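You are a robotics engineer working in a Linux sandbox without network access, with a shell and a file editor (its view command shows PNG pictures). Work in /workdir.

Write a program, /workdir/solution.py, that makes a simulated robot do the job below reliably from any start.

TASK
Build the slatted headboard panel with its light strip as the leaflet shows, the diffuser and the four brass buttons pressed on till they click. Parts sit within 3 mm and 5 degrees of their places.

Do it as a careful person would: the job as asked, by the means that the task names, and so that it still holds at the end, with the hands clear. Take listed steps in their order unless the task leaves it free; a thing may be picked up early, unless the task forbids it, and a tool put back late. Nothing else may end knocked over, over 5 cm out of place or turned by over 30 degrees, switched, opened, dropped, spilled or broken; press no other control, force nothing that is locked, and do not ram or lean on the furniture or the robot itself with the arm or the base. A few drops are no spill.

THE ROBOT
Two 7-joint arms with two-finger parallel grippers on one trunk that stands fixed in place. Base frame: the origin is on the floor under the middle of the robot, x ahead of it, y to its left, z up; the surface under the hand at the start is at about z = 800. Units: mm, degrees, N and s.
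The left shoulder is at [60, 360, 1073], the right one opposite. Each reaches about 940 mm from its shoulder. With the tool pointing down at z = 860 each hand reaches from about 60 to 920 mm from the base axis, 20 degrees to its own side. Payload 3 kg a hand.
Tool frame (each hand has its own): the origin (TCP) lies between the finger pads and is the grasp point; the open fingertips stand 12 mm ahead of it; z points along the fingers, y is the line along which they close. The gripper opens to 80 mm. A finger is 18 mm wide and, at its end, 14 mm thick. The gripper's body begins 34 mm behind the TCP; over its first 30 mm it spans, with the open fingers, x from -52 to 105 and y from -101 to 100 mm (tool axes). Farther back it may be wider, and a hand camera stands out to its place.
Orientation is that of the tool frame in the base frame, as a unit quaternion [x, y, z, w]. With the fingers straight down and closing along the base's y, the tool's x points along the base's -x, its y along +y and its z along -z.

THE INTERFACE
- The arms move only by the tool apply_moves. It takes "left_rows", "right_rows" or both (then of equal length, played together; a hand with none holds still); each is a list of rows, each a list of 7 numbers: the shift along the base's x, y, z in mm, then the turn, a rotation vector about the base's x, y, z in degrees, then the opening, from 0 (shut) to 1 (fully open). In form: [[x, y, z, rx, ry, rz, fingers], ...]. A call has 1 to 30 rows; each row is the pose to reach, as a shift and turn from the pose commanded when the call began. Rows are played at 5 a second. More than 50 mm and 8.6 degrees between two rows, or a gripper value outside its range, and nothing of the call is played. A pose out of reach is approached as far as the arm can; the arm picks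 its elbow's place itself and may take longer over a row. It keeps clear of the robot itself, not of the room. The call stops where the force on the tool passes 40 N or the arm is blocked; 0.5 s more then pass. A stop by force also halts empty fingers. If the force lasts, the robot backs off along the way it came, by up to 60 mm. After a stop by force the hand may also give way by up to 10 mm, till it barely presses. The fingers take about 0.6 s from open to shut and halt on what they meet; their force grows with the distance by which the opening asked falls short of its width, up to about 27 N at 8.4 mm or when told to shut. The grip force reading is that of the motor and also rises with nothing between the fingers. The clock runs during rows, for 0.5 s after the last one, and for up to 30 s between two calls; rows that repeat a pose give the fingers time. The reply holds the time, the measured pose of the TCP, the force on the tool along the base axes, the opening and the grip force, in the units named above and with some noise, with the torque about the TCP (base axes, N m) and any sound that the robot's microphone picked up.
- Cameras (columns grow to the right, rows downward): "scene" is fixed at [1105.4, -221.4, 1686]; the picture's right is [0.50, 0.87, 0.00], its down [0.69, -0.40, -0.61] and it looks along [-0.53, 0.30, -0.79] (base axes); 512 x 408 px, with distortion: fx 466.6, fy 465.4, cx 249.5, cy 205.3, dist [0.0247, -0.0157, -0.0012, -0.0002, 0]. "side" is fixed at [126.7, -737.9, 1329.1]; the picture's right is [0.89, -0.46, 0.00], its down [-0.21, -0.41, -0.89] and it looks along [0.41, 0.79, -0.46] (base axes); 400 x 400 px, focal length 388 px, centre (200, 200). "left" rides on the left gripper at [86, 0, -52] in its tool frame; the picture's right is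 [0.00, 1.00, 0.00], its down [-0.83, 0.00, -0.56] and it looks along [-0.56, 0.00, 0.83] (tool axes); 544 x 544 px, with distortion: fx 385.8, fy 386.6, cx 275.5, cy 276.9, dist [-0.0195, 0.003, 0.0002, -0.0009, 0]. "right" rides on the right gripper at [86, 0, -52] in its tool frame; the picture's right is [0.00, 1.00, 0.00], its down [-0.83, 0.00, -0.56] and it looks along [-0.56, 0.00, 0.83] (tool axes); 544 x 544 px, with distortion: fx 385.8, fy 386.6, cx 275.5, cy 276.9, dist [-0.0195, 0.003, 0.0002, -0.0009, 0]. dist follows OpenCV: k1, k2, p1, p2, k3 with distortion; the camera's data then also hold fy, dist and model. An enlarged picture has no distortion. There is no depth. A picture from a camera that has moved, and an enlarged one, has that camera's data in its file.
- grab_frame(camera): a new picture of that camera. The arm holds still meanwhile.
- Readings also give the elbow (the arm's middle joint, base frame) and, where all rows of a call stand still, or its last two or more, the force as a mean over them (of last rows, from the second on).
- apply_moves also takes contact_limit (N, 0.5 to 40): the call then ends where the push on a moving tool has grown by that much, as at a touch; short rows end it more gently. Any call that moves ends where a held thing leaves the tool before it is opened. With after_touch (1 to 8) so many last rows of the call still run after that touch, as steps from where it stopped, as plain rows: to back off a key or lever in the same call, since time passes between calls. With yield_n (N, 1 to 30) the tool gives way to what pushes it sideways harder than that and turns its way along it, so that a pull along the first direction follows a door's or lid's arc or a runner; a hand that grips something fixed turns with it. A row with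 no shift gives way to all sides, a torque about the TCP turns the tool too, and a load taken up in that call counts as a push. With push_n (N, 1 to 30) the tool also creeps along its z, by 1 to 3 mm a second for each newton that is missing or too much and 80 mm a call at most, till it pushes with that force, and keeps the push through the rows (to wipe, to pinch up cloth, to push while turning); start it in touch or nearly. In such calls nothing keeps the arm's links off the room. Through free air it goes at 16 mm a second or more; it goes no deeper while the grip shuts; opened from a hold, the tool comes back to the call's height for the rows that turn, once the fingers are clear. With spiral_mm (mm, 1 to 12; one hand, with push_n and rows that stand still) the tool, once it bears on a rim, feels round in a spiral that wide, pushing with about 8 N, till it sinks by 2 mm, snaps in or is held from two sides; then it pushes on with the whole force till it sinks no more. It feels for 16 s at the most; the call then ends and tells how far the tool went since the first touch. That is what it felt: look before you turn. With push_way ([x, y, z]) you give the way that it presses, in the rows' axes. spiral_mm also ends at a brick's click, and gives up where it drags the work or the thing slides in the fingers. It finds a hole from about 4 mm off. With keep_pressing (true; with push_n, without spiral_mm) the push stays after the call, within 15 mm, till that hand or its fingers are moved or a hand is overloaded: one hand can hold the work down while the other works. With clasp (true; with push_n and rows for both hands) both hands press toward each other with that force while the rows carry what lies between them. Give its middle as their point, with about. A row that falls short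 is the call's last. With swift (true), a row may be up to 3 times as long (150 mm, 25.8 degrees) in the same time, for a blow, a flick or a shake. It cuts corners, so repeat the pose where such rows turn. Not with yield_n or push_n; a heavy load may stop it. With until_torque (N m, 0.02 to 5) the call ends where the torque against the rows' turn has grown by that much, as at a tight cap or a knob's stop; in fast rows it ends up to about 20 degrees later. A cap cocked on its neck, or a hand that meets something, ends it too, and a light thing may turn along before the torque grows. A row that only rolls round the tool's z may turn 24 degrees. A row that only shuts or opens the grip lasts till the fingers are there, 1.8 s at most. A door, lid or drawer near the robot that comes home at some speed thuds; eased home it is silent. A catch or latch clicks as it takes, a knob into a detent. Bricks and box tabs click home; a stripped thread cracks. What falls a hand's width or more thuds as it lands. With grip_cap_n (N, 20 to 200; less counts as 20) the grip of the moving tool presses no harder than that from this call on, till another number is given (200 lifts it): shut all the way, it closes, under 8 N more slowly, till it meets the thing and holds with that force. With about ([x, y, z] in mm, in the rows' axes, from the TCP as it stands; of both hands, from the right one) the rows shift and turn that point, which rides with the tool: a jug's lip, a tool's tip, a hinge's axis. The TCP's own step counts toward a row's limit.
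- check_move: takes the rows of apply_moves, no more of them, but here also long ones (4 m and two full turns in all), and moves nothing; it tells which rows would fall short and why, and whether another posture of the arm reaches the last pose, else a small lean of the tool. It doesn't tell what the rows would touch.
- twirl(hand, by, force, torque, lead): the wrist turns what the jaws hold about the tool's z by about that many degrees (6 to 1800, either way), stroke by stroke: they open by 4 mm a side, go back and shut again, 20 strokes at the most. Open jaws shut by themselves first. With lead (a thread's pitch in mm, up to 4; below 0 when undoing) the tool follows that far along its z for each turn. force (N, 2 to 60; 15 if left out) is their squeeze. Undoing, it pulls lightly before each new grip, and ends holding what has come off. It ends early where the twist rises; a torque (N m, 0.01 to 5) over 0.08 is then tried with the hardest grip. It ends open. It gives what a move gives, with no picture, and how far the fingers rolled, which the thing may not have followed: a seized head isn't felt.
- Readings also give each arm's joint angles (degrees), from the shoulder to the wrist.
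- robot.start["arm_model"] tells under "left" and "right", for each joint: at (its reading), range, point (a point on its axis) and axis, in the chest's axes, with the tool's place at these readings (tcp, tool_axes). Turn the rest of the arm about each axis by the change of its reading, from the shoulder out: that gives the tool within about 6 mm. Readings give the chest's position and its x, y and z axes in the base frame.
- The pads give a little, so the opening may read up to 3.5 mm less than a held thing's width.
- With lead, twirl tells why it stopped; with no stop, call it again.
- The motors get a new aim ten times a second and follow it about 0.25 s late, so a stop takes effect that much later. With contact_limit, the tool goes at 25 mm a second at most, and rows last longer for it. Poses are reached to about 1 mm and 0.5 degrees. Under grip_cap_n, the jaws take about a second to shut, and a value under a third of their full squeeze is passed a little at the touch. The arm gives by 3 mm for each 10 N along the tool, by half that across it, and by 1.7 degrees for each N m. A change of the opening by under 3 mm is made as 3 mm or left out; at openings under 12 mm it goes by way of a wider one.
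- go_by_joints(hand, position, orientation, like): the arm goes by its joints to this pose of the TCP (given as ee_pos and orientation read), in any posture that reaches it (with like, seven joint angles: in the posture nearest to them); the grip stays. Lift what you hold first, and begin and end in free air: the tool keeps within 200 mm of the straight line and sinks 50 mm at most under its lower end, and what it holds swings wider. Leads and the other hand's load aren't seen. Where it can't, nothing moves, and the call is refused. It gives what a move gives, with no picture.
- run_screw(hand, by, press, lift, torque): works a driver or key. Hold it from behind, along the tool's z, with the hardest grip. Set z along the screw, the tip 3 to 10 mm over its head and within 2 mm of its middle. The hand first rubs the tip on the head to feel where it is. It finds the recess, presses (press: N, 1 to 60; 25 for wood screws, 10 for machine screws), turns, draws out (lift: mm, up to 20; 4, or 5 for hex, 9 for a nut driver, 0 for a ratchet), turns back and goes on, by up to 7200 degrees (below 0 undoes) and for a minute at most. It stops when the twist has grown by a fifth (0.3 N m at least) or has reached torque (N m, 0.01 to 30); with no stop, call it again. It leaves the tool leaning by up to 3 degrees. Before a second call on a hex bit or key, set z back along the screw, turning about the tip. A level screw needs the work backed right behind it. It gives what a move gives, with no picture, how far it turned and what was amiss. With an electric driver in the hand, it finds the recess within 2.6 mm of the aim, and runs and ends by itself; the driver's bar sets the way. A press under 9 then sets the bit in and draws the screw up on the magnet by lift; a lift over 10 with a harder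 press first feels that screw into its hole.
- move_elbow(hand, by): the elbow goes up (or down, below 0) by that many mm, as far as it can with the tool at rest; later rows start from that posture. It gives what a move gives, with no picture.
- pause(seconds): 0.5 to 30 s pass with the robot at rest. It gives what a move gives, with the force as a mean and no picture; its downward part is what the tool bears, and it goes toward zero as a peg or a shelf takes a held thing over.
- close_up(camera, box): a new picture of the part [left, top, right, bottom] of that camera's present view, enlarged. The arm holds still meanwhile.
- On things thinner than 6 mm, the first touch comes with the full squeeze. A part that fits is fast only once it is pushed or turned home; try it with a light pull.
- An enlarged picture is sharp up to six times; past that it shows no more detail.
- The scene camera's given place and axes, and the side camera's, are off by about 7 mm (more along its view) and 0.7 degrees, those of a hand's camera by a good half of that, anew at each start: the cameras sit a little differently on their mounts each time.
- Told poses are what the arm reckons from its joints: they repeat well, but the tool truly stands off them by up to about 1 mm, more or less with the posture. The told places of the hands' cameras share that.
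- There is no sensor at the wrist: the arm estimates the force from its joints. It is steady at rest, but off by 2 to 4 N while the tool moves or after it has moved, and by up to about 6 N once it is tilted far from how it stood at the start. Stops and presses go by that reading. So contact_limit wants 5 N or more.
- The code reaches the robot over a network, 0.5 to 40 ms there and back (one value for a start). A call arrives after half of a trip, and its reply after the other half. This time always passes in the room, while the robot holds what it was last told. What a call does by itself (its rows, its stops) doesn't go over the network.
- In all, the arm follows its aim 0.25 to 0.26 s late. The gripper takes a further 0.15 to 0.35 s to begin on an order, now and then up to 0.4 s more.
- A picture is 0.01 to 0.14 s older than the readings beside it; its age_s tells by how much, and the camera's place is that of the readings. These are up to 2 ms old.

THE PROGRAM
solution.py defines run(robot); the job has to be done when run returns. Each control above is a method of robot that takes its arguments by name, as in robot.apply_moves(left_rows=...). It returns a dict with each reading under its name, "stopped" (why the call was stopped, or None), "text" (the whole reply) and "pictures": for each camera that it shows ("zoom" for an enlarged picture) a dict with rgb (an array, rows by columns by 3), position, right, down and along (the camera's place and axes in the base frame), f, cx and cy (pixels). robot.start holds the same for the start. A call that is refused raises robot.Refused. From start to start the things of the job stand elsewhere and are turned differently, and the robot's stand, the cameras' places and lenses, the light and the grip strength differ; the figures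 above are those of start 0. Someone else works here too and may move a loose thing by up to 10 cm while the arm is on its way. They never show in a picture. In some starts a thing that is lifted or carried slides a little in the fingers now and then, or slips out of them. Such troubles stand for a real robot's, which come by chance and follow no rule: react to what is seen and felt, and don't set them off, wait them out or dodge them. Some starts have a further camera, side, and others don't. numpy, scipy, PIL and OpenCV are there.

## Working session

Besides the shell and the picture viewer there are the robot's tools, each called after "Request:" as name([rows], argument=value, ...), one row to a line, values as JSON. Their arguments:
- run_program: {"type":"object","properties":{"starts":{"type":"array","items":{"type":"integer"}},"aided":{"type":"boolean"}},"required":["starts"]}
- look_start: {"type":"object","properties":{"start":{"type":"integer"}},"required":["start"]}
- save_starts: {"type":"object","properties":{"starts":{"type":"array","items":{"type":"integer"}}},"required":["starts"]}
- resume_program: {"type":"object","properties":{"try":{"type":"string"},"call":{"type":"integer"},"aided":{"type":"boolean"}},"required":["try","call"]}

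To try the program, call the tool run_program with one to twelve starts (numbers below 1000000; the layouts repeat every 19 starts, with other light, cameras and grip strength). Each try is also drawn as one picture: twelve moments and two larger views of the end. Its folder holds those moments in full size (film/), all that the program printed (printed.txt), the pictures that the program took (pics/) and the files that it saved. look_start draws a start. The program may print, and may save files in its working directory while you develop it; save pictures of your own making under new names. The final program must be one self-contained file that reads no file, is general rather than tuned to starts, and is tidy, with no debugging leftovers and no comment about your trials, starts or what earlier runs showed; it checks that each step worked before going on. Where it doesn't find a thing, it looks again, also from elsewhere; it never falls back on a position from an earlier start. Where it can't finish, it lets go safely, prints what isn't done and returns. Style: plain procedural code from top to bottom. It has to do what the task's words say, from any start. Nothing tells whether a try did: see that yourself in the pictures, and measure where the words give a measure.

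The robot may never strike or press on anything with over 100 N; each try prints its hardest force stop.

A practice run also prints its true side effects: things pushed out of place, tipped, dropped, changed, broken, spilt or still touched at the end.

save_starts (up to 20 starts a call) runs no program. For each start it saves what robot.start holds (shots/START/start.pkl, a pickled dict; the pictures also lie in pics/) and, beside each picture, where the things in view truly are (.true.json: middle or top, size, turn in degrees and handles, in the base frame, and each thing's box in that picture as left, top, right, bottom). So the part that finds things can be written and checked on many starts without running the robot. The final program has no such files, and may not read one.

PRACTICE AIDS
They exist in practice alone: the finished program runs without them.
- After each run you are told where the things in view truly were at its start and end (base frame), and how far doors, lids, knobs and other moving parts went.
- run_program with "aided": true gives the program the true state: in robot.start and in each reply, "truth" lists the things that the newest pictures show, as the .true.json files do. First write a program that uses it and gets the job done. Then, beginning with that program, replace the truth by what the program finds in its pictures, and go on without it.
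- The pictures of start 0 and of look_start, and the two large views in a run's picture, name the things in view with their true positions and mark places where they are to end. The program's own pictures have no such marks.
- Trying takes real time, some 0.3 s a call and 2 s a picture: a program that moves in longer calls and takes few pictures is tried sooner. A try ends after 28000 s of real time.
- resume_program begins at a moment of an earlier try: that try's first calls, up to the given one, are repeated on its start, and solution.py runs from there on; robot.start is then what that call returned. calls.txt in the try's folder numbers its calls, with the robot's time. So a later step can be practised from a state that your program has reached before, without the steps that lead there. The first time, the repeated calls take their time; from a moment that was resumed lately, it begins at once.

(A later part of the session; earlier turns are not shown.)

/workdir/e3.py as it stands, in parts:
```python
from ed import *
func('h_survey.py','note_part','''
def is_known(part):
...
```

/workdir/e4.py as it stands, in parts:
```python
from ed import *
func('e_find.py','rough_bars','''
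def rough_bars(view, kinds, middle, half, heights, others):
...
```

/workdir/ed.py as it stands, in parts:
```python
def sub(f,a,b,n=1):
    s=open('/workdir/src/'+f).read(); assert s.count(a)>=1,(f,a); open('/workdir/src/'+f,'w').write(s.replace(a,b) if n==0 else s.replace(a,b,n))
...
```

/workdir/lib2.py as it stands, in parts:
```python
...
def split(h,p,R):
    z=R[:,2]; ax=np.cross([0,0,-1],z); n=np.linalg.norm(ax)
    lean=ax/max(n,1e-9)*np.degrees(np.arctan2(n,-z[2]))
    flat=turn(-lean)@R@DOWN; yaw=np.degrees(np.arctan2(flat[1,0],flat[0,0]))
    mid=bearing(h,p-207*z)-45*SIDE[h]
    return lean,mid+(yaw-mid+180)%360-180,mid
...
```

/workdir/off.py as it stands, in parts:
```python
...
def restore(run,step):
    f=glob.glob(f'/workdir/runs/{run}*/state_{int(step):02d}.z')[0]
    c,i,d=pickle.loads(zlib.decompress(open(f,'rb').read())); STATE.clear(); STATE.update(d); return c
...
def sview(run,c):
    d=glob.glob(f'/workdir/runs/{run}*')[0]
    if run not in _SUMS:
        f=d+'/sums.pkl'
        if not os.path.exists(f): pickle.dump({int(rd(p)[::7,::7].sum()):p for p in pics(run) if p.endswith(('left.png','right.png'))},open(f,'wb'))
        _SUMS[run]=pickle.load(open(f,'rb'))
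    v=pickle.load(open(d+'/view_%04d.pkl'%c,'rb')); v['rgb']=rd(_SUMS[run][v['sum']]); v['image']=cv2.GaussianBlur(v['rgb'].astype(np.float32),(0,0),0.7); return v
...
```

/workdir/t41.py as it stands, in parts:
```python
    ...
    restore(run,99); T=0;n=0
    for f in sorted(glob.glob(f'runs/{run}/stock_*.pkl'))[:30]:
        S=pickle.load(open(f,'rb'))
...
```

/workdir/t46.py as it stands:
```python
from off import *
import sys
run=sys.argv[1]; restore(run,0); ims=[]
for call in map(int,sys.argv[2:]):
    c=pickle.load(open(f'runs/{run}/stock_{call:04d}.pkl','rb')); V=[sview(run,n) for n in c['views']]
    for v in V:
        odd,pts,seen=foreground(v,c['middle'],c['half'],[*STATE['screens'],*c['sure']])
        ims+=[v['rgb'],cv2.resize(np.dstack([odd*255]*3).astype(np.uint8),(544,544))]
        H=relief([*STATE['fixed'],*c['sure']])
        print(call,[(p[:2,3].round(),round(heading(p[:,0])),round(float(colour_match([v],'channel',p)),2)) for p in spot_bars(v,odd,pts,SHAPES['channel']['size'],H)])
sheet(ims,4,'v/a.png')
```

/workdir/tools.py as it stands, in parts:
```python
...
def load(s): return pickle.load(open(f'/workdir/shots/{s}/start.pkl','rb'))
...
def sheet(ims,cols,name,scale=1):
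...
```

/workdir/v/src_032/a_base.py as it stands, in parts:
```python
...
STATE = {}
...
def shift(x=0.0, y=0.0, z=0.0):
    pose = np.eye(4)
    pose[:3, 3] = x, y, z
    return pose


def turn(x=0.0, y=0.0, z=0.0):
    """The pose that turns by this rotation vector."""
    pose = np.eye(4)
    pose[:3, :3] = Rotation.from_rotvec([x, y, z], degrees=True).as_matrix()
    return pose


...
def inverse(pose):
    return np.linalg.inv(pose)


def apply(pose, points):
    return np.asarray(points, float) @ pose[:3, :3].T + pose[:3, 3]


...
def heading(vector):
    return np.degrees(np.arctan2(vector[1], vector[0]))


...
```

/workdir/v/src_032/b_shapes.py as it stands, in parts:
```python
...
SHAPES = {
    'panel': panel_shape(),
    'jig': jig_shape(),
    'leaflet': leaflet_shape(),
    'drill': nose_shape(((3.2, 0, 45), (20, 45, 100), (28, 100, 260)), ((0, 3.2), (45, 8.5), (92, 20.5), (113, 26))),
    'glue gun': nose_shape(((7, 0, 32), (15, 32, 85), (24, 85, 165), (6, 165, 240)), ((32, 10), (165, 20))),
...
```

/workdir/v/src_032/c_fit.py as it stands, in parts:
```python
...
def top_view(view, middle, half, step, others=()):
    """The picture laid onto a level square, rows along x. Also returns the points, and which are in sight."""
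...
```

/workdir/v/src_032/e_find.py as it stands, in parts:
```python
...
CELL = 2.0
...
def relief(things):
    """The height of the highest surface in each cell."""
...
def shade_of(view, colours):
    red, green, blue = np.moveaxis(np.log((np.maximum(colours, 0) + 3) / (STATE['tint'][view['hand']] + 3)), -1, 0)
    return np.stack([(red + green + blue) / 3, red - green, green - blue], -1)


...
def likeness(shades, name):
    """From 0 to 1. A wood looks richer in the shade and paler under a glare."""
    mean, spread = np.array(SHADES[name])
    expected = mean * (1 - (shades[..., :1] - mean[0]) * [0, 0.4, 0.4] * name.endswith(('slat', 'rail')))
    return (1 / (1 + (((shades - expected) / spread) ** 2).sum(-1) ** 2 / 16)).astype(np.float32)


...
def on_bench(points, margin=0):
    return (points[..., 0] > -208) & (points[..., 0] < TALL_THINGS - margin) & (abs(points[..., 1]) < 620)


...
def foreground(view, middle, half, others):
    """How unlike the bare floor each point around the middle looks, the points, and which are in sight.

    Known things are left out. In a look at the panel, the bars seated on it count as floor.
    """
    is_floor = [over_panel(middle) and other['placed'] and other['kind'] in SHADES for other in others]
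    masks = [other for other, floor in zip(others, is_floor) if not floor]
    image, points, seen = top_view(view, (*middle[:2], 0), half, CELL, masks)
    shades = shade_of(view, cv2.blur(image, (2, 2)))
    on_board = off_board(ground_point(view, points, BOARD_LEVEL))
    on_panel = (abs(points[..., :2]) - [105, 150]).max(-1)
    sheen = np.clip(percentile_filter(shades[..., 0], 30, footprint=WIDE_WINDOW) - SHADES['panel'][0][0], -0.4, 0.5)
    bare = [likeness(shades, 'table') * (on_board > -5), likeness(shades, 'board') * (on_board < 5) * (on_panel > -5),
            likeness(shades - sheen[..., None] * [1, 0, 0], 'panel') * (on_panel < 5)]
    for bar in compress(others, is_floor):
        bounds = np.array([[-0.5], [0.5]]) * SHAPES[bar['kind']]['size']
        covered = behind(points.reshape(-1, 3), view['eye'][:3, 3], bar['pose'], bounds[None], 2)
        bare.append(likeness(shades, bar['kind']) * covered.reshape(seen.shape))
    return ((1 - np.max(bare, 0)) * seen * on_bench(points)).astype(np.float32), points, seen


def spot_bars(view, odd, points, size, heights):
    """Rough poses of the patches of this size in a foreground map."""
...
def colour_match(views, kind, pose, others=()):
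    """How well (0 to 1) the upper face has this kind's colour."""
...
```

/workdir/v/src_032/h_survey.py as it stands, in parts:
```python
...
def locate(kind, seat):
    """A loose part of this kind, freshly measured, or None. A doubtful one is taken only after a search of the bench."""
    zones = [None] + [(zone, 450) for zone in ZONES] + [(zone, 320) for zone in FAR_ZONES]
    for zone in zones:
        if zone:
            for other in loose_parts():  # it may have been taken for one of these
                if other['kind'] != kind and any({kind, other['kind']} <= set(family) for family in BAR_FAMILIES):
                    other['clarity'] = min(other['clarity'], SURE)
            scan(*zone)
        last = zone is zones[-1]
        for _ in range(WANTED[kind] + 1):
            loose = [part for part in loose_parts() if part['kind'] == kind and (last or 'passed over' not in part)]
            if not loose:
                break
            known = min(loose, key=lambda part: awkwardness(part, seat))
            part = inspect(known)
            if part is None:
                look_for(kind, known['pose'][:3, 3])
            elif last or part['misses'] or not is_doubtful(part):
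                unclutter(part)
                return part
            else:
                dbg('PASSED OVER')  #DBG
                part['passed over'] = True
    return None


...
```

View /workdir/v/a.png

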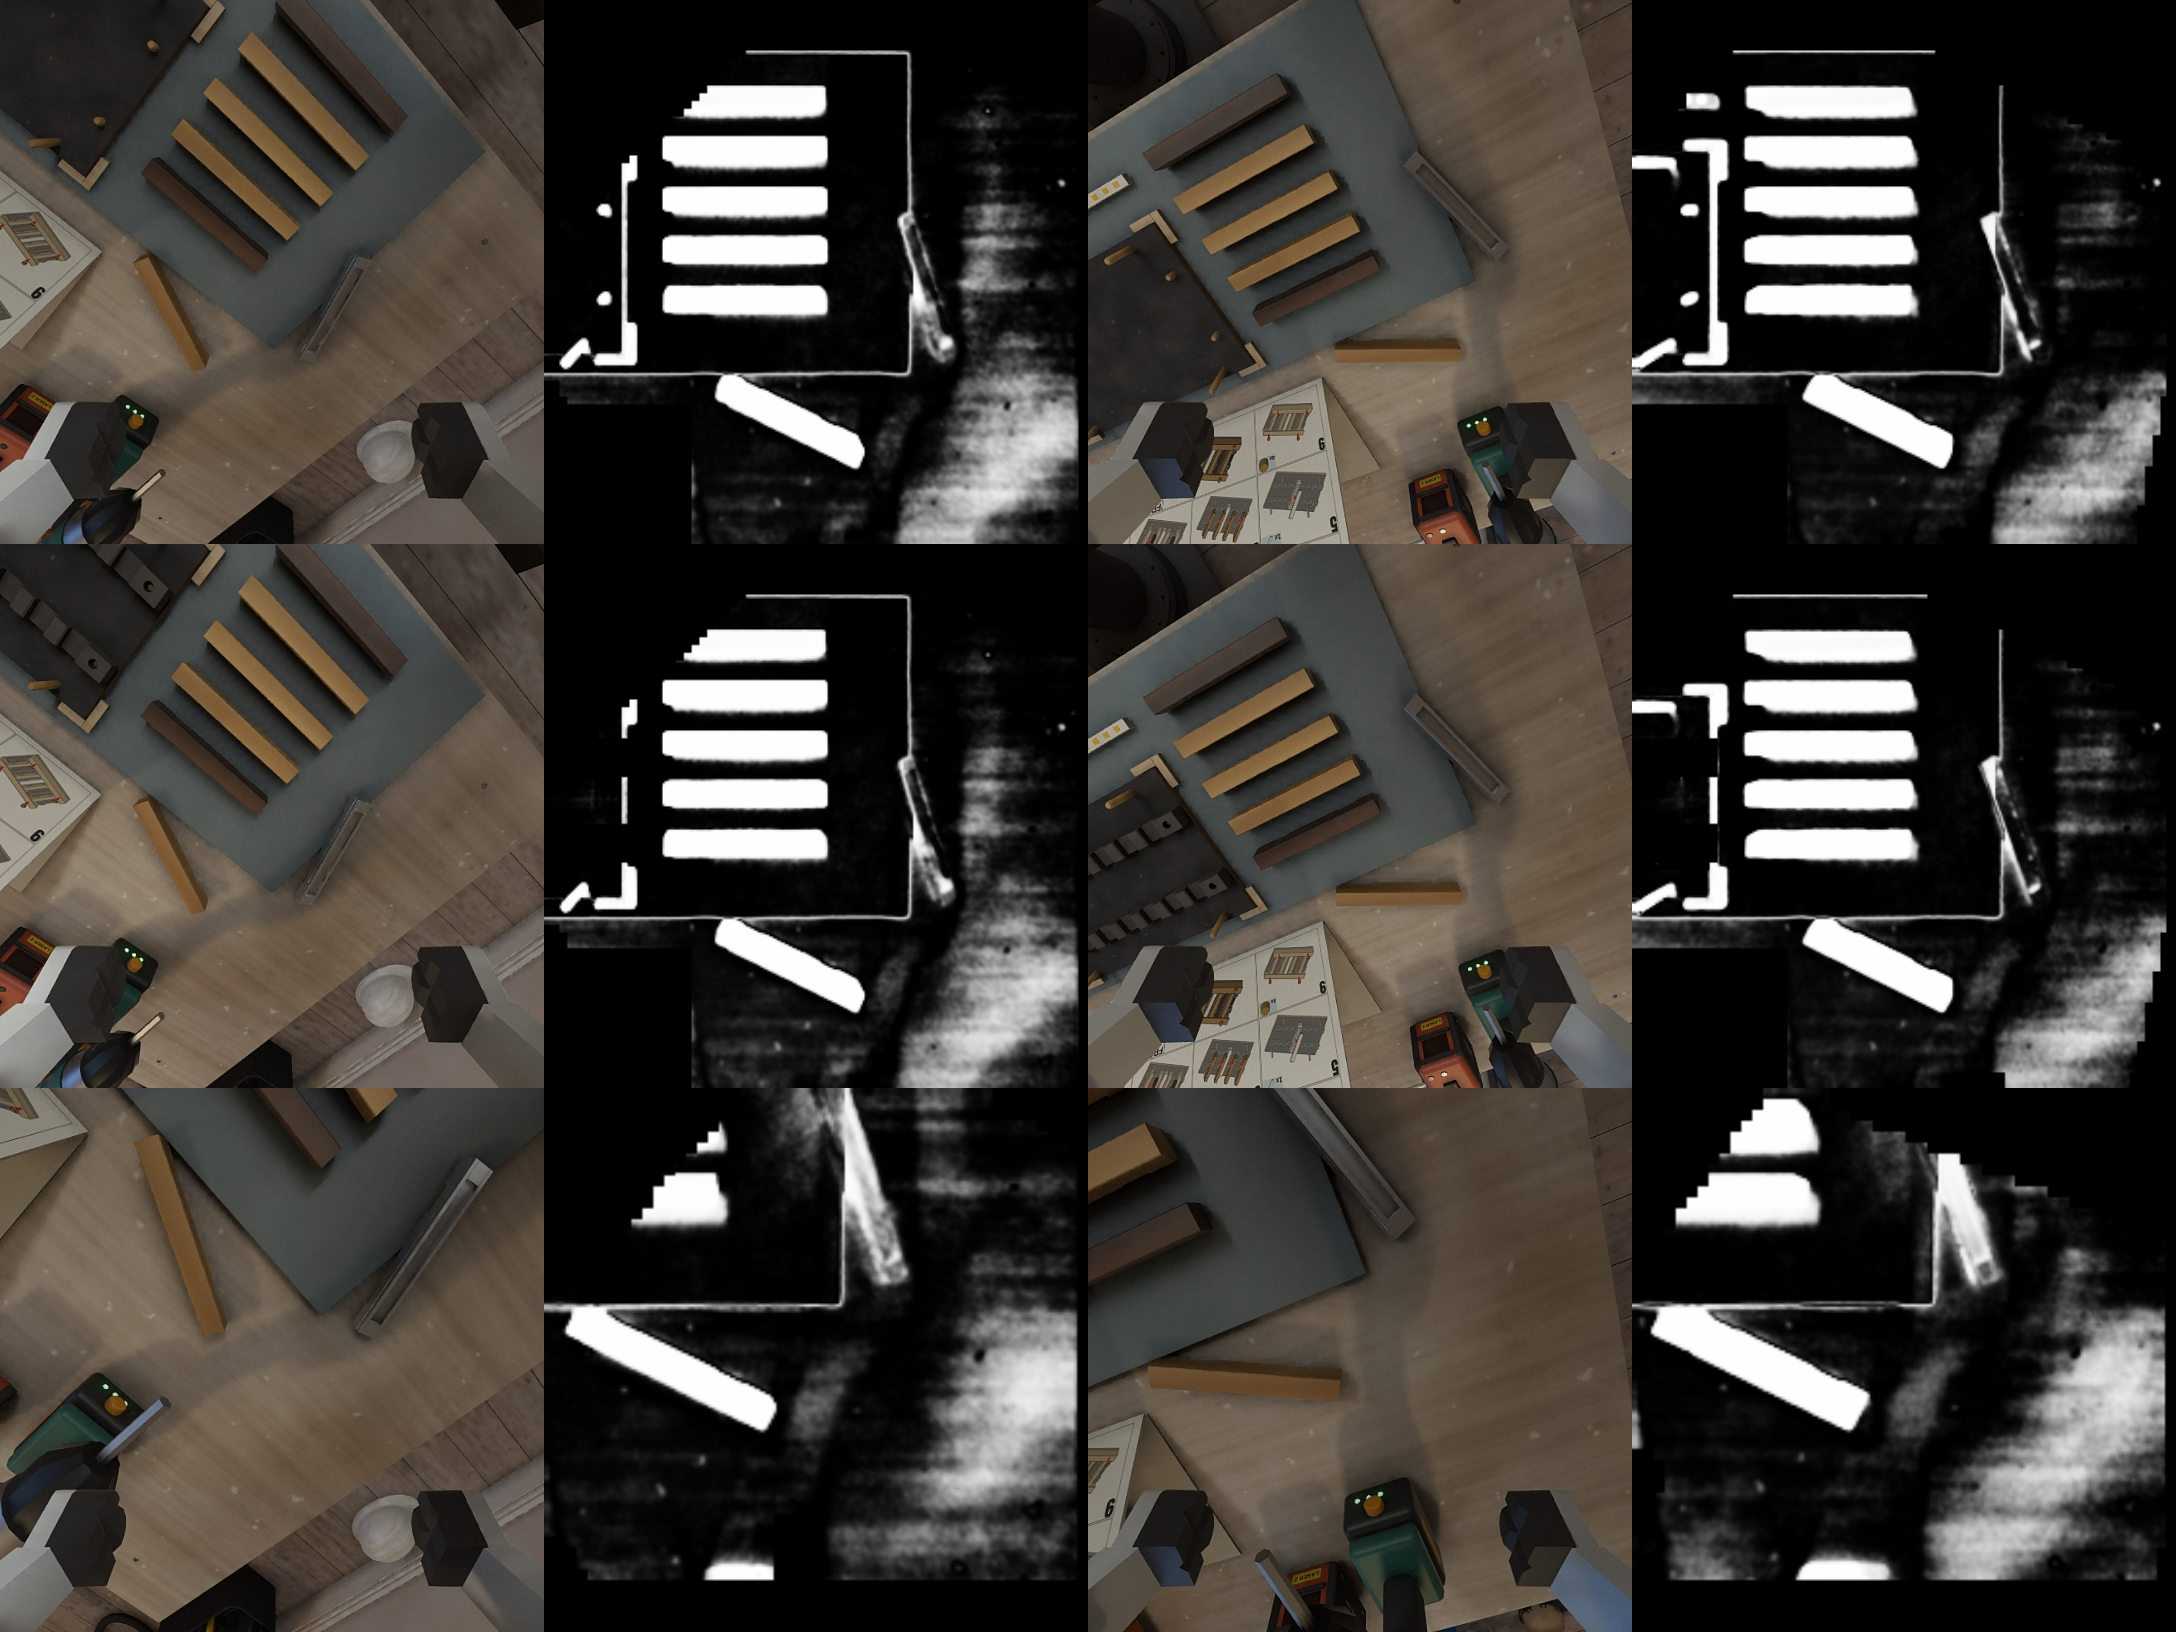

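```bash
cd /workdir; export OMP_NUM_THREADS=1; cat > t47.py <<'E'
from off import *
import sys,re
def edge_map(view,middle,half,others):
    image,points,seen=top_view(view,(*middle[:2],0),half,CELL,others)
    light=shade_of(view,image)[...,0].astype(np.float32)
    slope=cv2.morphologyEx(light,cv2.MORPH_GRADIENT,np.ones((3,3)))
    return (np.clip((slope-LO)/RANGE,0,1)*seen*on_bench(points)).astype(np.float32),points
LO,RANGE=float(sys.argv[1]),float(sys.argv[2])
tot=np.zeros(3)
for d in sorted(glob.glob('runs/0[123]*/state_02.z')):
    run=d.split('/')[1]
    st=sorted(glob.glob(f'runs/{run}/stock_*.pkl'))
    if not st or not os.path.exists(f'runs/{run}/state_00.z'): continue
    L=open(f'runs/{run}/log.txt').read()
    m=re.search(r'inspect channel \[(.*?)\] yaw (\S+) tilt \S+ clarity 0.[6-9]',L)
    if not m: continue
    P=np.array(m[1].split(),float); yaw=float(m[2])
    restore(run,0); c=pickle.load(open(st[0],'rb'))
    try: V=[sview(run,n) for n in c['views']]
    except Exception: continue
    H=relief([*STATE['fixed'],*c['sure']]); out=[]
    def rank(poses):
        for i,p in enumerate(poses):
            l=apply(inverse(shift(*P)@turn(z=yaw)),p[:3,3])
            if abs(l[0])<25 and abs(l[1])<9 and abs((heading(p[:,0])-yaw+90)%180-90)<7: return i
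        return -1
    for v in V:
        odd,pts,seen=foreground(v,c['middle'],c['half'],STATE['screens'])
        e,_=edge_map(v,c['middle'],c['half'],STATE['screens'])
        a=spot_bars(v,odd,pts,SHAPES['channel']['size'],H); b=spot_bars(v,e,pts,SHAPES['channel']['size'],H)
        out+=[(rank(a),rank(b),len(b))]
    found=[round(p['clarity'],2) for p in c['found'] if p['kind']=='channel']
    o=np.array(out); tot+=[1,o[:,0].max()>=0,o[:,1].max()>=0]
    print(run,P.round(),found,out,flush=True)
print(tot)
E
python t47.py 0.08 0.12 | sed 's/np.float64//g'
```

```text
015_start59 [-27. 449.  -2.] [(0.66)] [(-1, -1, 12), (6, -1, 12)]
016_start58 [-24. 455.  -2.] [(0.83), (0.51)] [(6, -1, 12), (6, -1, 12)]
016_start62 [ 36. 426.  -2.] [(0.76), (0.53)] [(6, -1, 12), (5, -1, 12)]
016_start63 [-61. 460.  -5.] [(0.8)] [(6, 0, 12), (6, -1, 12)]
016_start65 [ 28. 456.  -3.] [(0.79)] [(6, -1, 12), (6, -1, 12)]
016_start66 [ 83. 420.  -2.] [(0.79), (0.54), (0.5)] [(6, -1, 12), (6, -1, 12)]
016_start68 [-29. 470. -14.] [(0.82)] [(6, 5, 12), (6, 6, 12)]
016_start69 [ 42. 453.  -2.] [(0.72), (0.63), (0.5)] [(6, 8, 12), (6, -1, 12)]
016_start70 [ 33. 461.  -5.] [(0.61)] [(6, 4, 12), (6, 9, 12)]
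016_start71 [-97. 460.  -3.] [(0.82), (0.52)] [(6, -1, 12), (6, -1, 12)]
016_start75 [-79. 477. -13.] [(0.75), (0.49)] [(7, -1, 12), (6, -1, 12)]
016_start78 [-27. 450.  -2.] [(0.76)] [(-1, 9, 12), (6, -1, 12)]
019_start76 [ 17. 460.  -4.] [(0.74)] [(6, -1, 12), (6, -1, 12)]
019_start79 [-90. 449.  -2.] [(0.79)] [(6, 6, 12), (6, -1, 12)]
019_start80 [-108.  400.   -2.] [(0.71), (0.48)] [(6, 6, 12), (6, -1, 12)]
019_start81 [ 35. 426.  -2.] [(0.74)] [(6, -1, 11), (5, -1, 12)]
019_start82 [-61. 459.  -5.] [(0.75)] [(6, 0, 12), (6, -1, 12)]
019_start83 [-130.  422.   -2.] [(0.82)] [(6, -1, 12), (-1, 11, 12)]
019_start85 [ 84. 420.  -3.] [(0.78), (0.46)] [(6, -1, 12), (6, -1, 12)]
019_start88 [ 41. 453.  -3.] [(0.64), (0.48)] [(6, 6, 12), (6, 11, 12)]
019_start91 [ 21. 447.  -2.] [(0.68)] [(6, 11, 12), (6, -1, 12)]
019_start92 [ 60. 424.  -3.] [(0.73), (0.51)] [(6, 8, 12), (6, -1, 12)]
019_start93 [-57. 428.  -2.] [(0.75)] [(6, 8, 12), (5, -1, 12)]
019_start94 [ -30. -229.   -2.] [(0.71), (0.52)] [(-1, -1, 12), (-1, -1, 12)]
021_start120 [-61. 460.  -6.] [(0.76)] [(6, 0, 12), (5, -1, 12)]
021_start121 [-130.  422.   -2.] [(0.81)] [(6, -1, 12), (-1, -1, 12)]
021_start122 [ 27. 456.  -3.] [(0.8), (0.51)] [(6, -1, 12), (6, -1, 12)]
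021_start123 [ 84. 420.  -1.] [(0.73)] [(6, -1, 12), (6, -1, 12)]
021_start124 [  9. 391.  -2.] [(0.84), (0.57)] [(5, 9, 12), (6, 5, 12)]
021_start125 [-30. 470. -14.] [(0.76), (0.48)] [(6, -1, 12), (5, 6, 12)]
021_start126 [ 41. 453.  -2.] [(0.57)] [(6, 7, 12), (6, 11, 12)]
021_start128 [-97. 460.  -3.] [(0.84)] [(6, -1, 12), (6, 3, 12)]
021_start129 [ 20. 448.  -2.] [(0.76)] [(6, -1, 12), (6, -1, 12)]
021_start130 [ 62. 424.  -2.] [(0.67)] [(6, 8, 12), (6, -1, 12)]
021_start132 [-79. 477. -13.] [(0.71)] [(6, -1, 12), (6, -1, 12)]
028_start133 [ 16. 460.  -4.] [(0.72)] [(6, -1, 12), (6, -1, 12)]
028_start134 [-23. 455.  -2.] [(0.8), (0.53)] [(6, 2, 12), (6, -1, 12)]
028_start135 [-26. 449.  -2.] [(0.82)] [(-1, 10, 12), (6, -1, 12)]
028_start136 [-91. 449.  -2.] [(0.75)] [(6, -1, 12), (6, -1, 12)]
028_start137 [-108.  401.   -2.] [(0.72)] [(6, 4, 12), (6, 4, 12)]
028_start138 [ 37. 426.  -2.] [(0.74)] [(6, -1, 12), (5, -1, 12)]
028_start139 [-62. 459.  -5.] [(0.72)] [(-1, 0, 12), (-1, -1, 12)]
028_start141 [ 26. 457.  -3.] [(0.81)] [(6, -1, 11), (6, -1, 12)]
028_start142 [ 83. 421.  -2.] [(0.73), (0.47)] [(6, -1, 12), (6, -1, 12)]
028_start143 [  9. 391.  -2.] [(0.79)] [(6, 6, 12), (6, 8, 12)]
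028_start144 [-28. 470. -14.] [(0.84)] [(6, -1, 12), (6, 8, 12)]
032_start140 [-131.  422.   -3.] [(0.78)] [(6, -1, 12), (-1, -1, 12)]
032_start145 [ 42. 454.  -3.] [(0.73)] [(6, 3, 12), (6, 8, 12)]
032_start146 [ 34. 461.  -5.] [] [(-1, 3, 12), (-1, 7, 12)]
032_start147 [-98. 460.  -2.] [(0.76), (0.59)] [(6, -1, 12), (6, -1, 12)]
032_start148 [ 21. 448.  -3.] [(0.77)] [(6, 11, 12), (6, -1, 12)]
032_start149 [ 61. 424.  -3.] [(0.69), (0.47)] [(6, 9, 12), (6, -1, 12)]
032_start150 [-57. 428.  -2.] [(0.7)] [(6, -1, 12), (7, -1, 12)]
032_start151 [-80. 477. -14.] [(0.71)] [(6, -1, 12), (6, -1, 12)]
032_start152 [ 15. 460.  -4.] [(0.72)] [(6, 9, 12), (6, -1, 12)]
032_start153 [-24. 455.  -2.] [(0.85), (0.55)] [(6, -1, 12), (6, 6, 12)]
032_start154 [-28. 449.  -1.] [(0.83)] [(-1, 11, 12), (6, -1, 12)]
032_start155 [-91. 448.  -2.] [(0.71)] [(6, -1, 12), (6, -1, 12)]
[58. 55. 32.]
```

```bash
cd /workdir; export OMP_NUM_THREADS=1; python - <<'E'
s=open('t47.py').read()
s=s.replace("    return (np.clip((slope-LO)/RANGE,0,1)*seen*on_bench(points)).astype(np.float32),points",
"    odd=foreground(view,middle,half,others)[0]; sh=shade_of(view,cv2.blur(image,(2,2)))\n    return np.maximum(odd,np.clip((slope-LO)/RANGE,0,1)*likeness(sh,'channel')*seen*on_bench(points)).astype(np.float32),points")
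s=s.replace("out+=[(rank(a),rank(b),len(b))]","out+=[(rank(a),rank(b),sum(colour_match([v],'channel',p)>0.4 for p in a),sum(colour_match([v],'channel',p)>0.4 for p in b))]; ims+=[cv2.resize(np.dstack([e*255]*3).astype(np.uint8),(400,400))]")
s=s.replace("tot=np.zeros(3)","tot=np.zeros(7); ims=[]").replace("o[:,1].max()>=0]","o[:,1].max()>=0,(o[:,0]>=0).sum(),(o[:,1]>=0).sum(),o[:,2].sum(),o[:,3].sum()]")
s=s.replace("    print(run,P","    if o[:,:2].min()<0: print(run,P")+"sheet(ims[-20:],5,'v/a.png')\n"
open('t47.py','w').write(s)
E
python t47.py 0.06 0.10 | sed 's/np.float64//g; s/np.int64//g'
```

```text
015_start59 [-27. 449.  -2.] [(0.66)] [(-1, 6, (2), (2)), (6, 6, (4), (5))]
016_start78 [-27. 450.  -2.] [(0.76)] [(-1, 6, (2), (1)), (6, 6, (3), (6))]
019_start83 [-130.  422.   -2.] [(0.82)] [(6, 6, (2), (3)), (-1, -1, (2), (4))]
019_start94 [ -30. -229.   -2.] [(0.71), (0.52)] [(-1, -1, (2), (1)), (-1, -1, (5), (4))]
021_start121 [-130.  422.   -2.] [(0.81)] [(6, 6, (2), (2)), (-1, 9, (4), (5))]
028_start135 [-26. 449.  -2.] [(0.82)] [(-1, 6, (1), (1)), (6, 6, (3), (4))]
028_start139 [-62. 459.  -5.] [(0.72)] [(-1, -1, (0), (2)), (-1, 6, (2), (2))]
032_start140 [-131.  422.   -3.] [(0.78)] [(6, 6, (1), (2)), (-1, 9, (2), (6))]
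032_start146 [ 34. 461.  -5.] [] [(-1, 6, (0), (2)), (-1, 7, (2), (2))]
032_start154 [-28. 449.  -1.] [(0.83)] [(-1, 6, (1), (2)), (6, 6, (4), (3))]
[ 58.  55.  57. 103. 112. 291. 366.]
```

View /workdir/v/a.png

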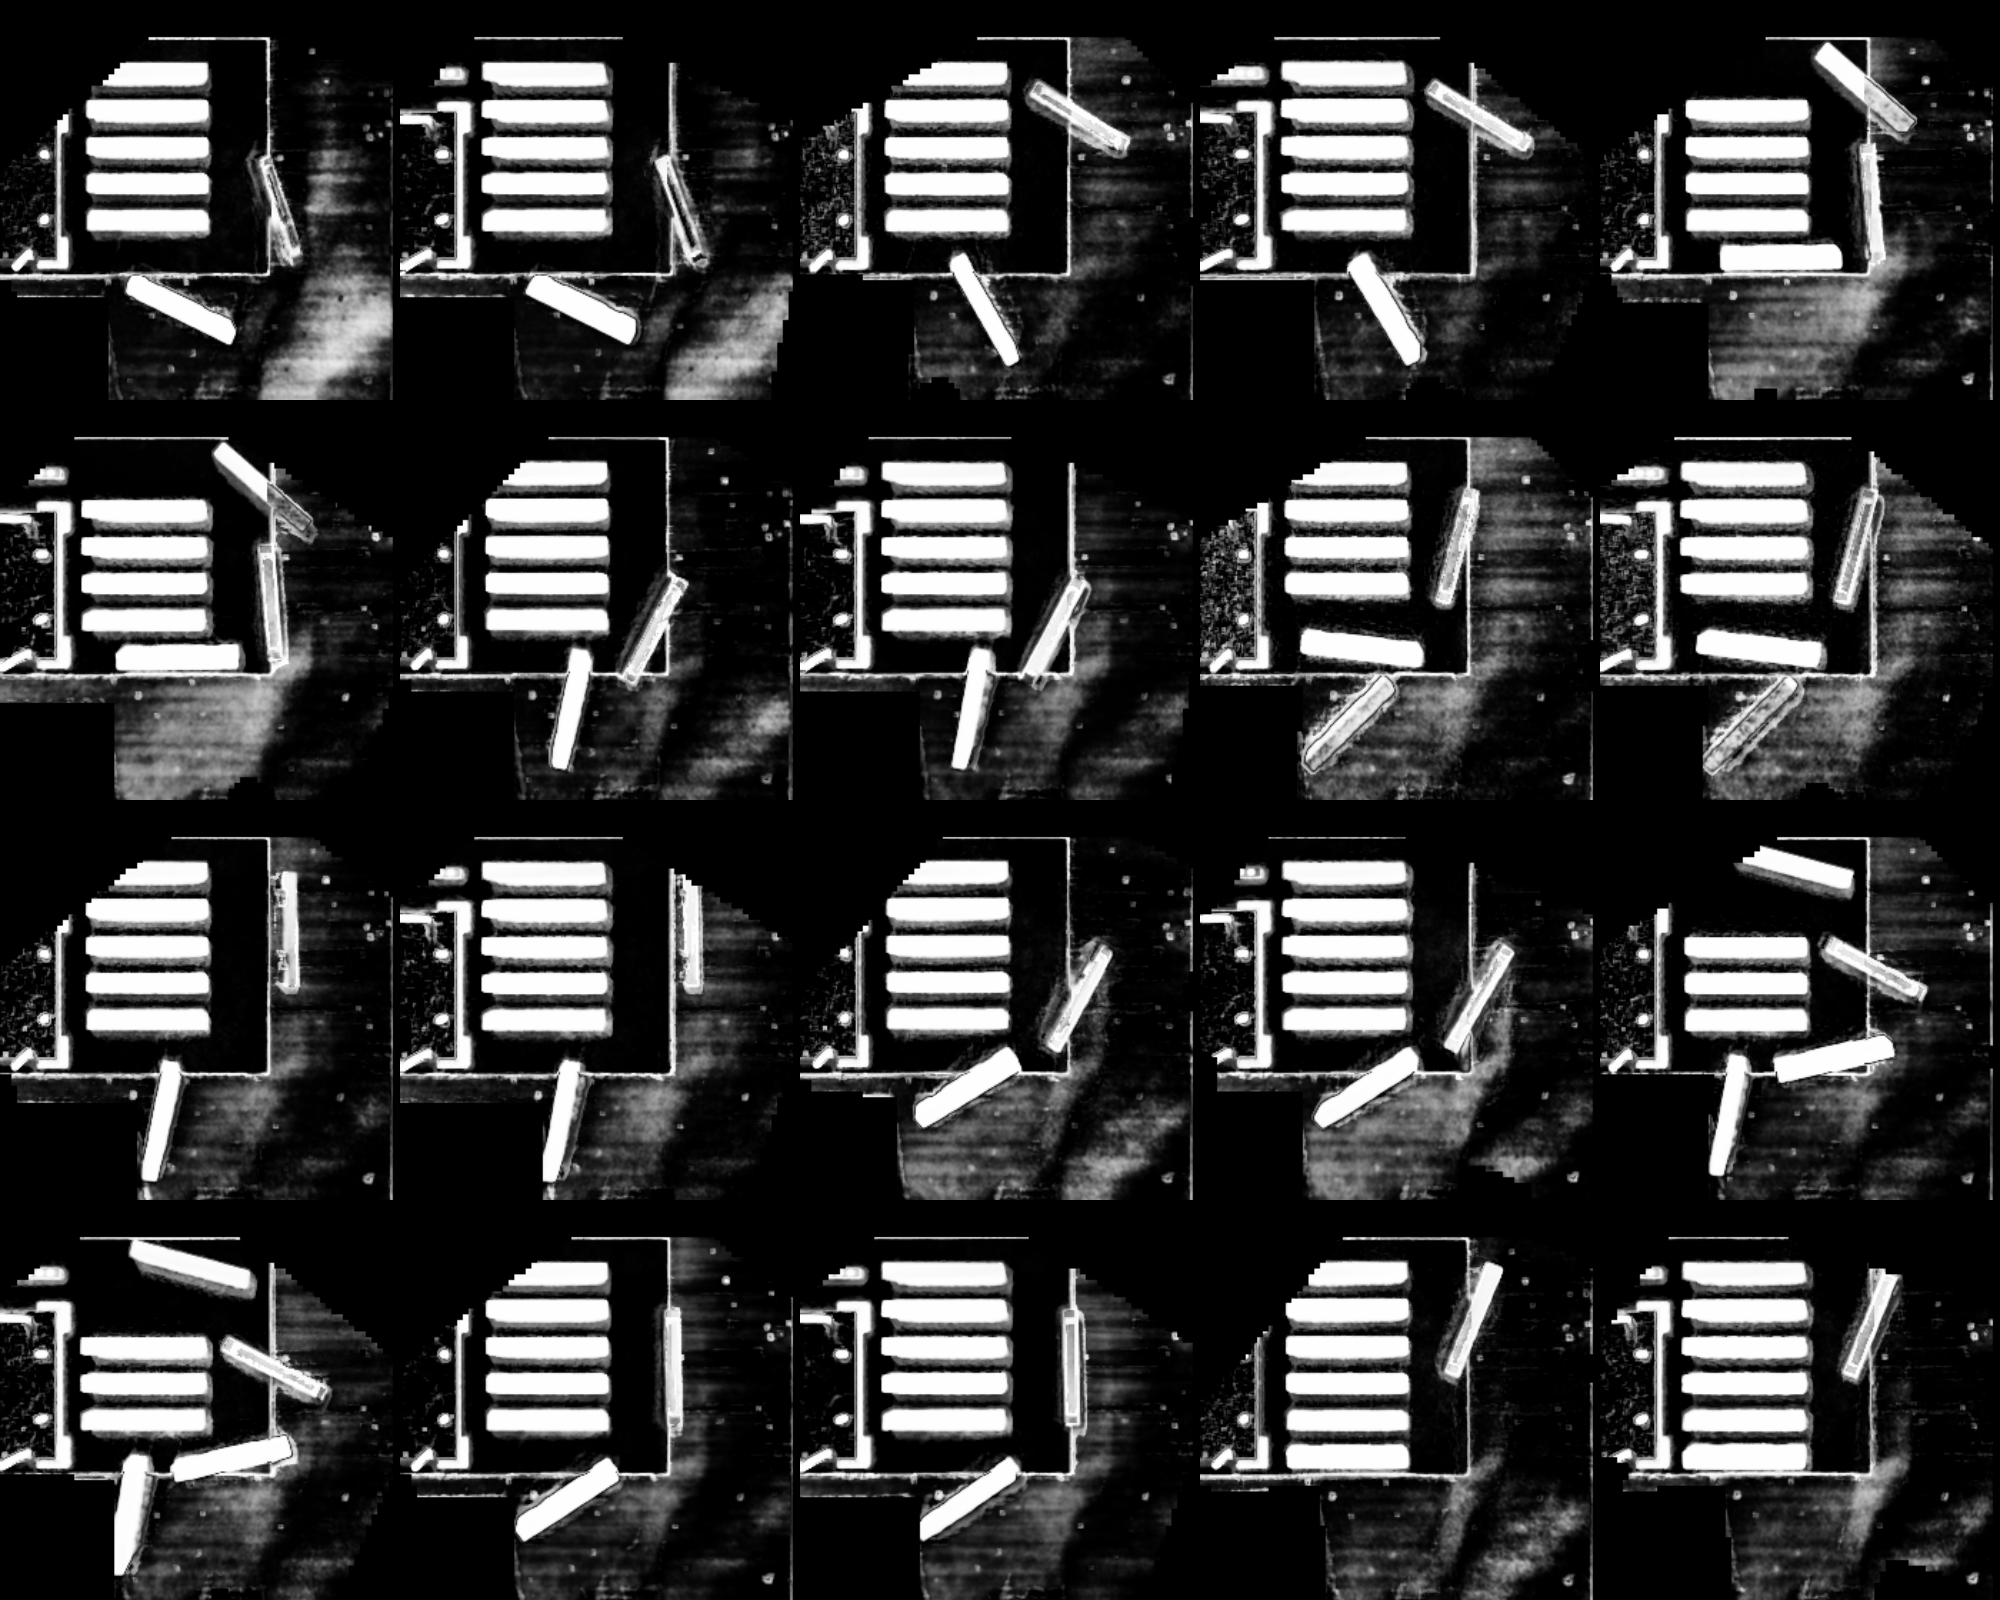

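```bash
cd /workdir; export OMP_NUM_THREADS=1; cp -r src v/src_033pre; cat > p7.py <<'E'
from ed import *
sub('e_find.py',"""    Known things are left out. In a look at the panel, the bars seated on it count as floor.
""","""    Known things are left out. In a look at the panel, the bars seated on it count as floor.
    The channel can have the colour of the table in shadow, but it has sharp lines.
""")
sub('e_find.py',"""    bare = [likeness(shades, 'table') * (on_board > -5), likeness(shades, 'board') * (on_board < 5) * (on_panel > -5),
""","""    lines = cv2.morphologyEx(shade_of(view, image)[..., 0], cv2.MORPH_GRADIENT, np.ones((3, 3)))
    metal = likeness(shades, 'channel') * np.clip((lines - 0.06) / 0.1, 0, 1)
    bare = [likeness(shades, 'table') * (on_board > -5) * (1 - metal),
            likeness(shades, 'board') * (on_board < 5) * (on_panel > -5),
""")
E
python p7.py; sed -i 's/return np.maximum(odd,np.clip.*/return odd,points/' t47.py; python t47.py 0.06 0.10 | sed 's/np.float64//g; s/np.int64//g'; cat t41.py
```

```text
019_start83 [-130.  422.   -2.] [(0.82)] [(6, 6, (2), (2)), (-1, -1, (3), (3))]
019_start94 [ -30. -229.   -2.] [(0.71), (0.52)] [(-1, -1, (1), (1)), (-1, -1, (4), (4))]
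021_start121 [-130.  422.   -2.] [(0.81)] [(6, 6, (1), (1)), (-1, -1, (4), (4))]
028_start139 [-62. 459.  -5.] [(0.72)] [(-1, -1, (1), (1)), (6, 6, (2), (2))]
032_start140 [-131.  422.   -3.] [(0.78)] [(6, 6, (1), (1)), (-1, -1, (2), (2))]
032_start154 [-28. 449.  -1.] [(0.83)] [(-1, -1, (2), (2)), (6, 6, (3), (3))]
[ 58.  57.  57. 109. 109. 319. 319.]
# replay stock takes, compare with what was found then
from off import *
import sys
for run in sorted(os.path.basename(d) for a in sys.argv[1:] for d in glob.glob('runs/'+a+'*')):
    restore(run,99); T=0;n=0
    for f in sorted(glob.glob(f'runs/{run}/stock_*.pkl'))[:30]:
        S=pickle.load(open(f,'rb'))
        if S['kinds'] in([],['button']): continue
        vs=[sview(run,c) for c in S['views']]; STATE['parts']=S['parts']; t=time.time()
        old=[g for g in S['found'] if g['kind']!='button']
        hints=[p for p in S['parts'] if not p['placed'] and p['clarity']<=SURE and p['kind']!='button' and not any(p is q for q in S['sure']+S['found'])]
        new=find_bars(vs,S['kinds'],S['middle'],S['half'],S['sure'],hints); T+=time.time()-t; n+=1
        d=lambda g:'%s(%d,%d,%d t%d|%.2f)'%(g['kind'][:3],*g['pose'][:3,3],tilt_of(g['pose']),g['clarity'])
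        same=lambda a,b:a['kind']==b['kind'] and length(a['pose'][:3,3]-b['pose'][:3,3])<1.5 and abs(tilt_of(a['pose'])-tilt_of(b['pose']))<4 and abs(a['clarity']-b['clarity'])<.06
        A=[d(a) for a in old if not any(same(a,b) for b in new)]; B=[d(b) for b in new if not any(same(a,b) for a in old)]
        if A or B: print(run[-3:],f[-8:-4],'OLD',*A,'NEW',*B,flush=True)
    print(run,n,'%.0fs'%T,flush=True)
```

```bash
cd /workdir; export OMP_NUM_THREADS=1; sed -i 's/\[:30\]:/[:9]:/' t41.py; (timeout 560 python t41.py 032_start14 > v/r1.txt &) ; timeout 560 python t41.py 032_start15 > v/r2.txt; sleep 5; cat v/r1.txt v/r2.txt | cut -c1-260
```

```text
140 0042 OLD str(238,-225,-17 t69|0.52) NEW str(296,-504,-11 t50|0.57) str(105,-83,37 t70|0.48)
140 0046 OLD str(129,-122,0 t47|0.52) dif(169,195,-8 t86|0.52) str(131,182,-3 t101|0.46) str(170,-144,-10 t21|0.48) str(159,146,-4 t12|0.45) str(-125,141,3 t167|0.45) NEW str(137,-125,7 t130|0.63) str(142,162,-2 t119|0.55) str(110,166,25 t156|0.53) str(113,133
140 0120 OLD NEW cha(-126,458,-12 t88|0.48)
032_start140 9 123s
032_start145 9 102s
146 0024 OLD NEW cha(34,460,-4 t14|0.62)
146 0047 OLD str(155,178,-4 t162|0.56) str(164,-166,-4 t89|0.46) str(174,148,-6 t10|0.45) NEW str(198,-265,-19 t131|0.67) str(148,170,-2 t15|0.50) str(163,-166,-3 t89|0.46) cha(170,174,-1 t12|0.45)
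146 0079 OLD cha(240,-425,-14 t89|0.48) cha(151,-62,-1 t12|0.46) NEW cha(256,-430,-14 t89|0.48) cha(155,-49,-1 t9|0.47)
146 0105 OLD cha(215,-427,-13 t89|0.46) NEW
032_start146 9 178s
147 0023 OLD cha(122,85,4 t64|0.59) NEW cha(122,95,2 t63|0.59)
032_start147 9 102s
148 0023 OLD str(110,93,41 t93|0.47) NEW str(72,475,-18 t90|0.54) cha(-40,458,-15 t115|0.46)
150 0042 OLD dif(-159,-86,-7 t0|0.90) NEW
150 0069 OLD bat(39,-10,17 t3|0.77) NEW bat(40,-10,14 t1|0.71)
032_start150 8 91s
151 0023 OLD str(273,292,-18 t90|0.52) str(110,85,36 t81|0.46) NEW
151 0046 OLD str(100,143,35 t128|0.59) str(164,-130,-7 t11|0.50) str(128,165,0 t107|0.47) NEW str(123,269,12 t118|0.63) str(163,-161,-5 t168|0.50) str(163,-130,-5 t11|0.50) str(118,178,-5 t53|0.50) str(132,158,23 t16|0.46)
032_start151 9 147s
152 0023 OLD bat(30,144,8 t177|0.45) NEW bat(30,144,10 t176|0.45)
152 0046 OLD str(148,169,-4 t93|0.50) NEW str(146,165,-3 t166|0.53) dif(127,140,36 t94|0.47)
032_start152 9 119s
153 0023 OLD NEW str(-161,86,-6 t0|0.70)
153 0046 OLD str(104,140,38 t127|0.67) NEW str(130,174,0 t36|0.59) str(162,-163,-5 t12|0.47)
032_start153 9 110s
154 0046 OLD str(120,152,26 t144|0.46) NEW str(102,162,31 t128|0.61) str(147,162,-2 t165|0.47)
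```

```bash
cd /workdir; export OMP_NUM_THREADS=1; pkill -f t41.py; grep -n "scan" runs/032_start150/log.txt | head -3 | cut -c1-300; python t46.py 032_start150 42 | cut -c1-900
```

```text
4:[23] scan 8 oak(-107,274,2|0.92) oak(-55,274,1|0.90) oak(-3,274,2|0.86) str(-158,87,-5|0.86) wal(196,278,-10|0.84) oak(84,294,1|0.78) wal(-158,274,1|0.79) cha(-56,427,-2|0.70)
7:[42] scan 17 rai(-28,-370,8|0.94) dif(-159,-86,-7|0.90) rai(-28,-309,8|0.86) bat(-28,-199,0|0.83) bat(-28,-252,0|0.79) but(-141,-468,-19|0.80) but(143,-453,-14|0.70) but(72,-476,-18|0.78) but(17,-472,-14|0.72)
8:[46] scan 17 
42 [(array([-103., -311.]), 0, 0.0), (array([ -89., -251.]), 0, 0.82), (array([  44., -196.]), 0, 0.84), (array([  60., -311.]), 0, 0.0), (array([  44., -251.]), 0, 0.84), (array([ -77., -196.]), 0, 0.85), (array([ 274., -257.]), 12, 0.18), (array([-103., -378.]), 0, 0.0), (array([ 197., -631.]), 156, 0.42), (array([ 259., -457.]), 54, 0.82), (array([  86., -378.]), 0, 0.05), (array([ 263., -296.]), 3, 0.11)]
42 [(array([ -89., -252.]), 0, 0.87), (array([  46., -197.]), 3, 0.85), (array([  44., -250.]), 0, 0.87), (array([-103., -369.]), 0, 0.0), (array([ -95., -200.]), 177, 0.89), (array([ 273., -249.]), 12, 0.16), (array([  54., -367.]), 0, 0.0), (array([ 257., -452.]), 57, 0.86), (array([-103., -302.]), 0, 0.01), (array([ 273., -285.]), 12, 0.21), (array([  60., -308.]), 9, 0.01), (array([ 267., -471.]), 69, 0.73)]
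```

View /workdir/v/a.png

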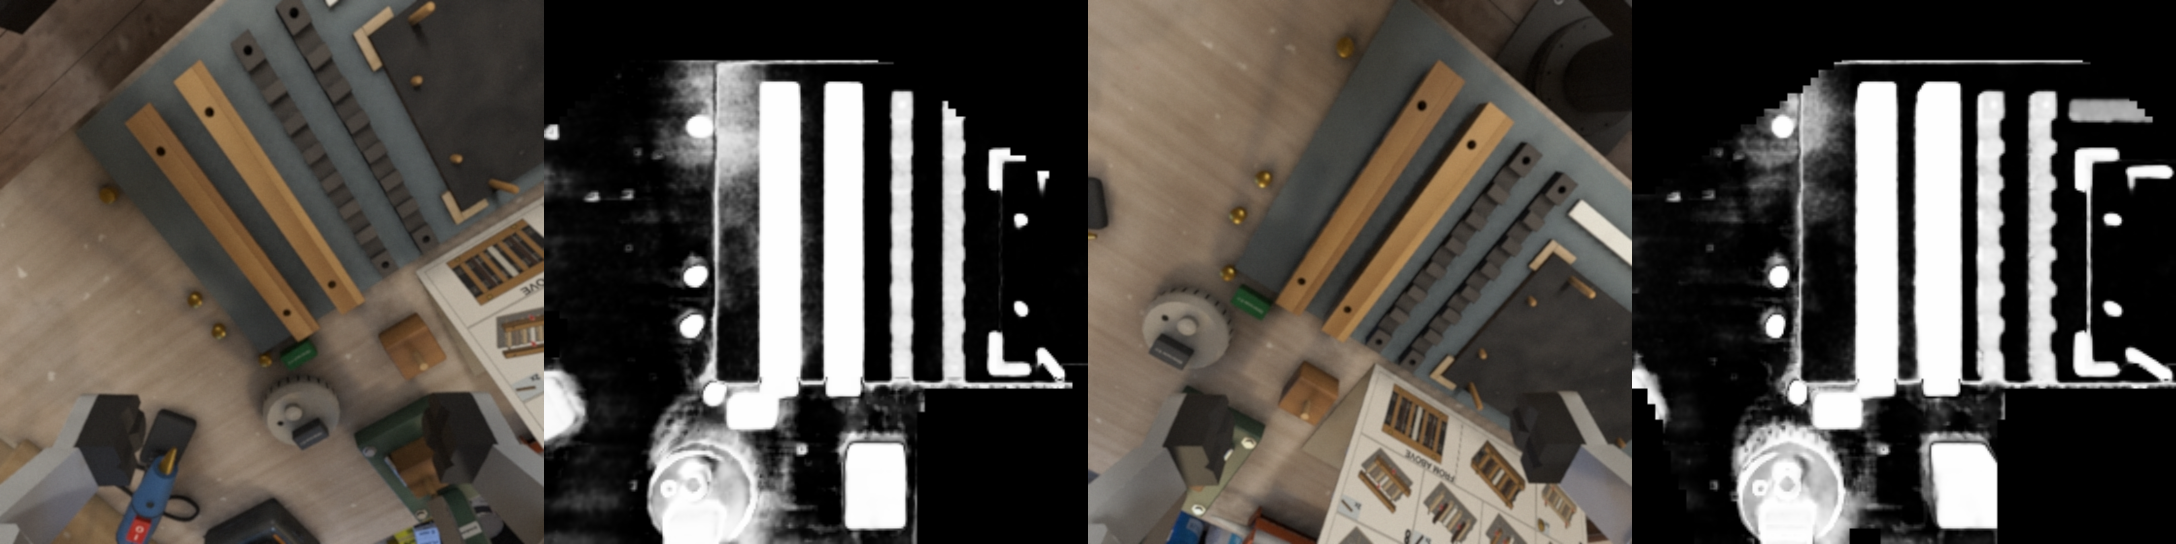

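```bash
cd /workdir; export OMP_NUM_THREADS=1; python - <<'E'
from ed import *
sub('h_survey.py','''"""A loose part of this kind, freshly measured, or None. A doubtful one is taken only after a search of the bench."""''','''"""A loose part of this kind, freshly measured, or None. A doubtful one is taken only after a full search."""''')
E
python build.py final && python unused.py; awk 'length>120{print FILENAME": "FNR": "length}' solution.py; python build.py; rm -rf v/src_033pre; cp -r src v/src_033
```

```text
unused top ['run']
```

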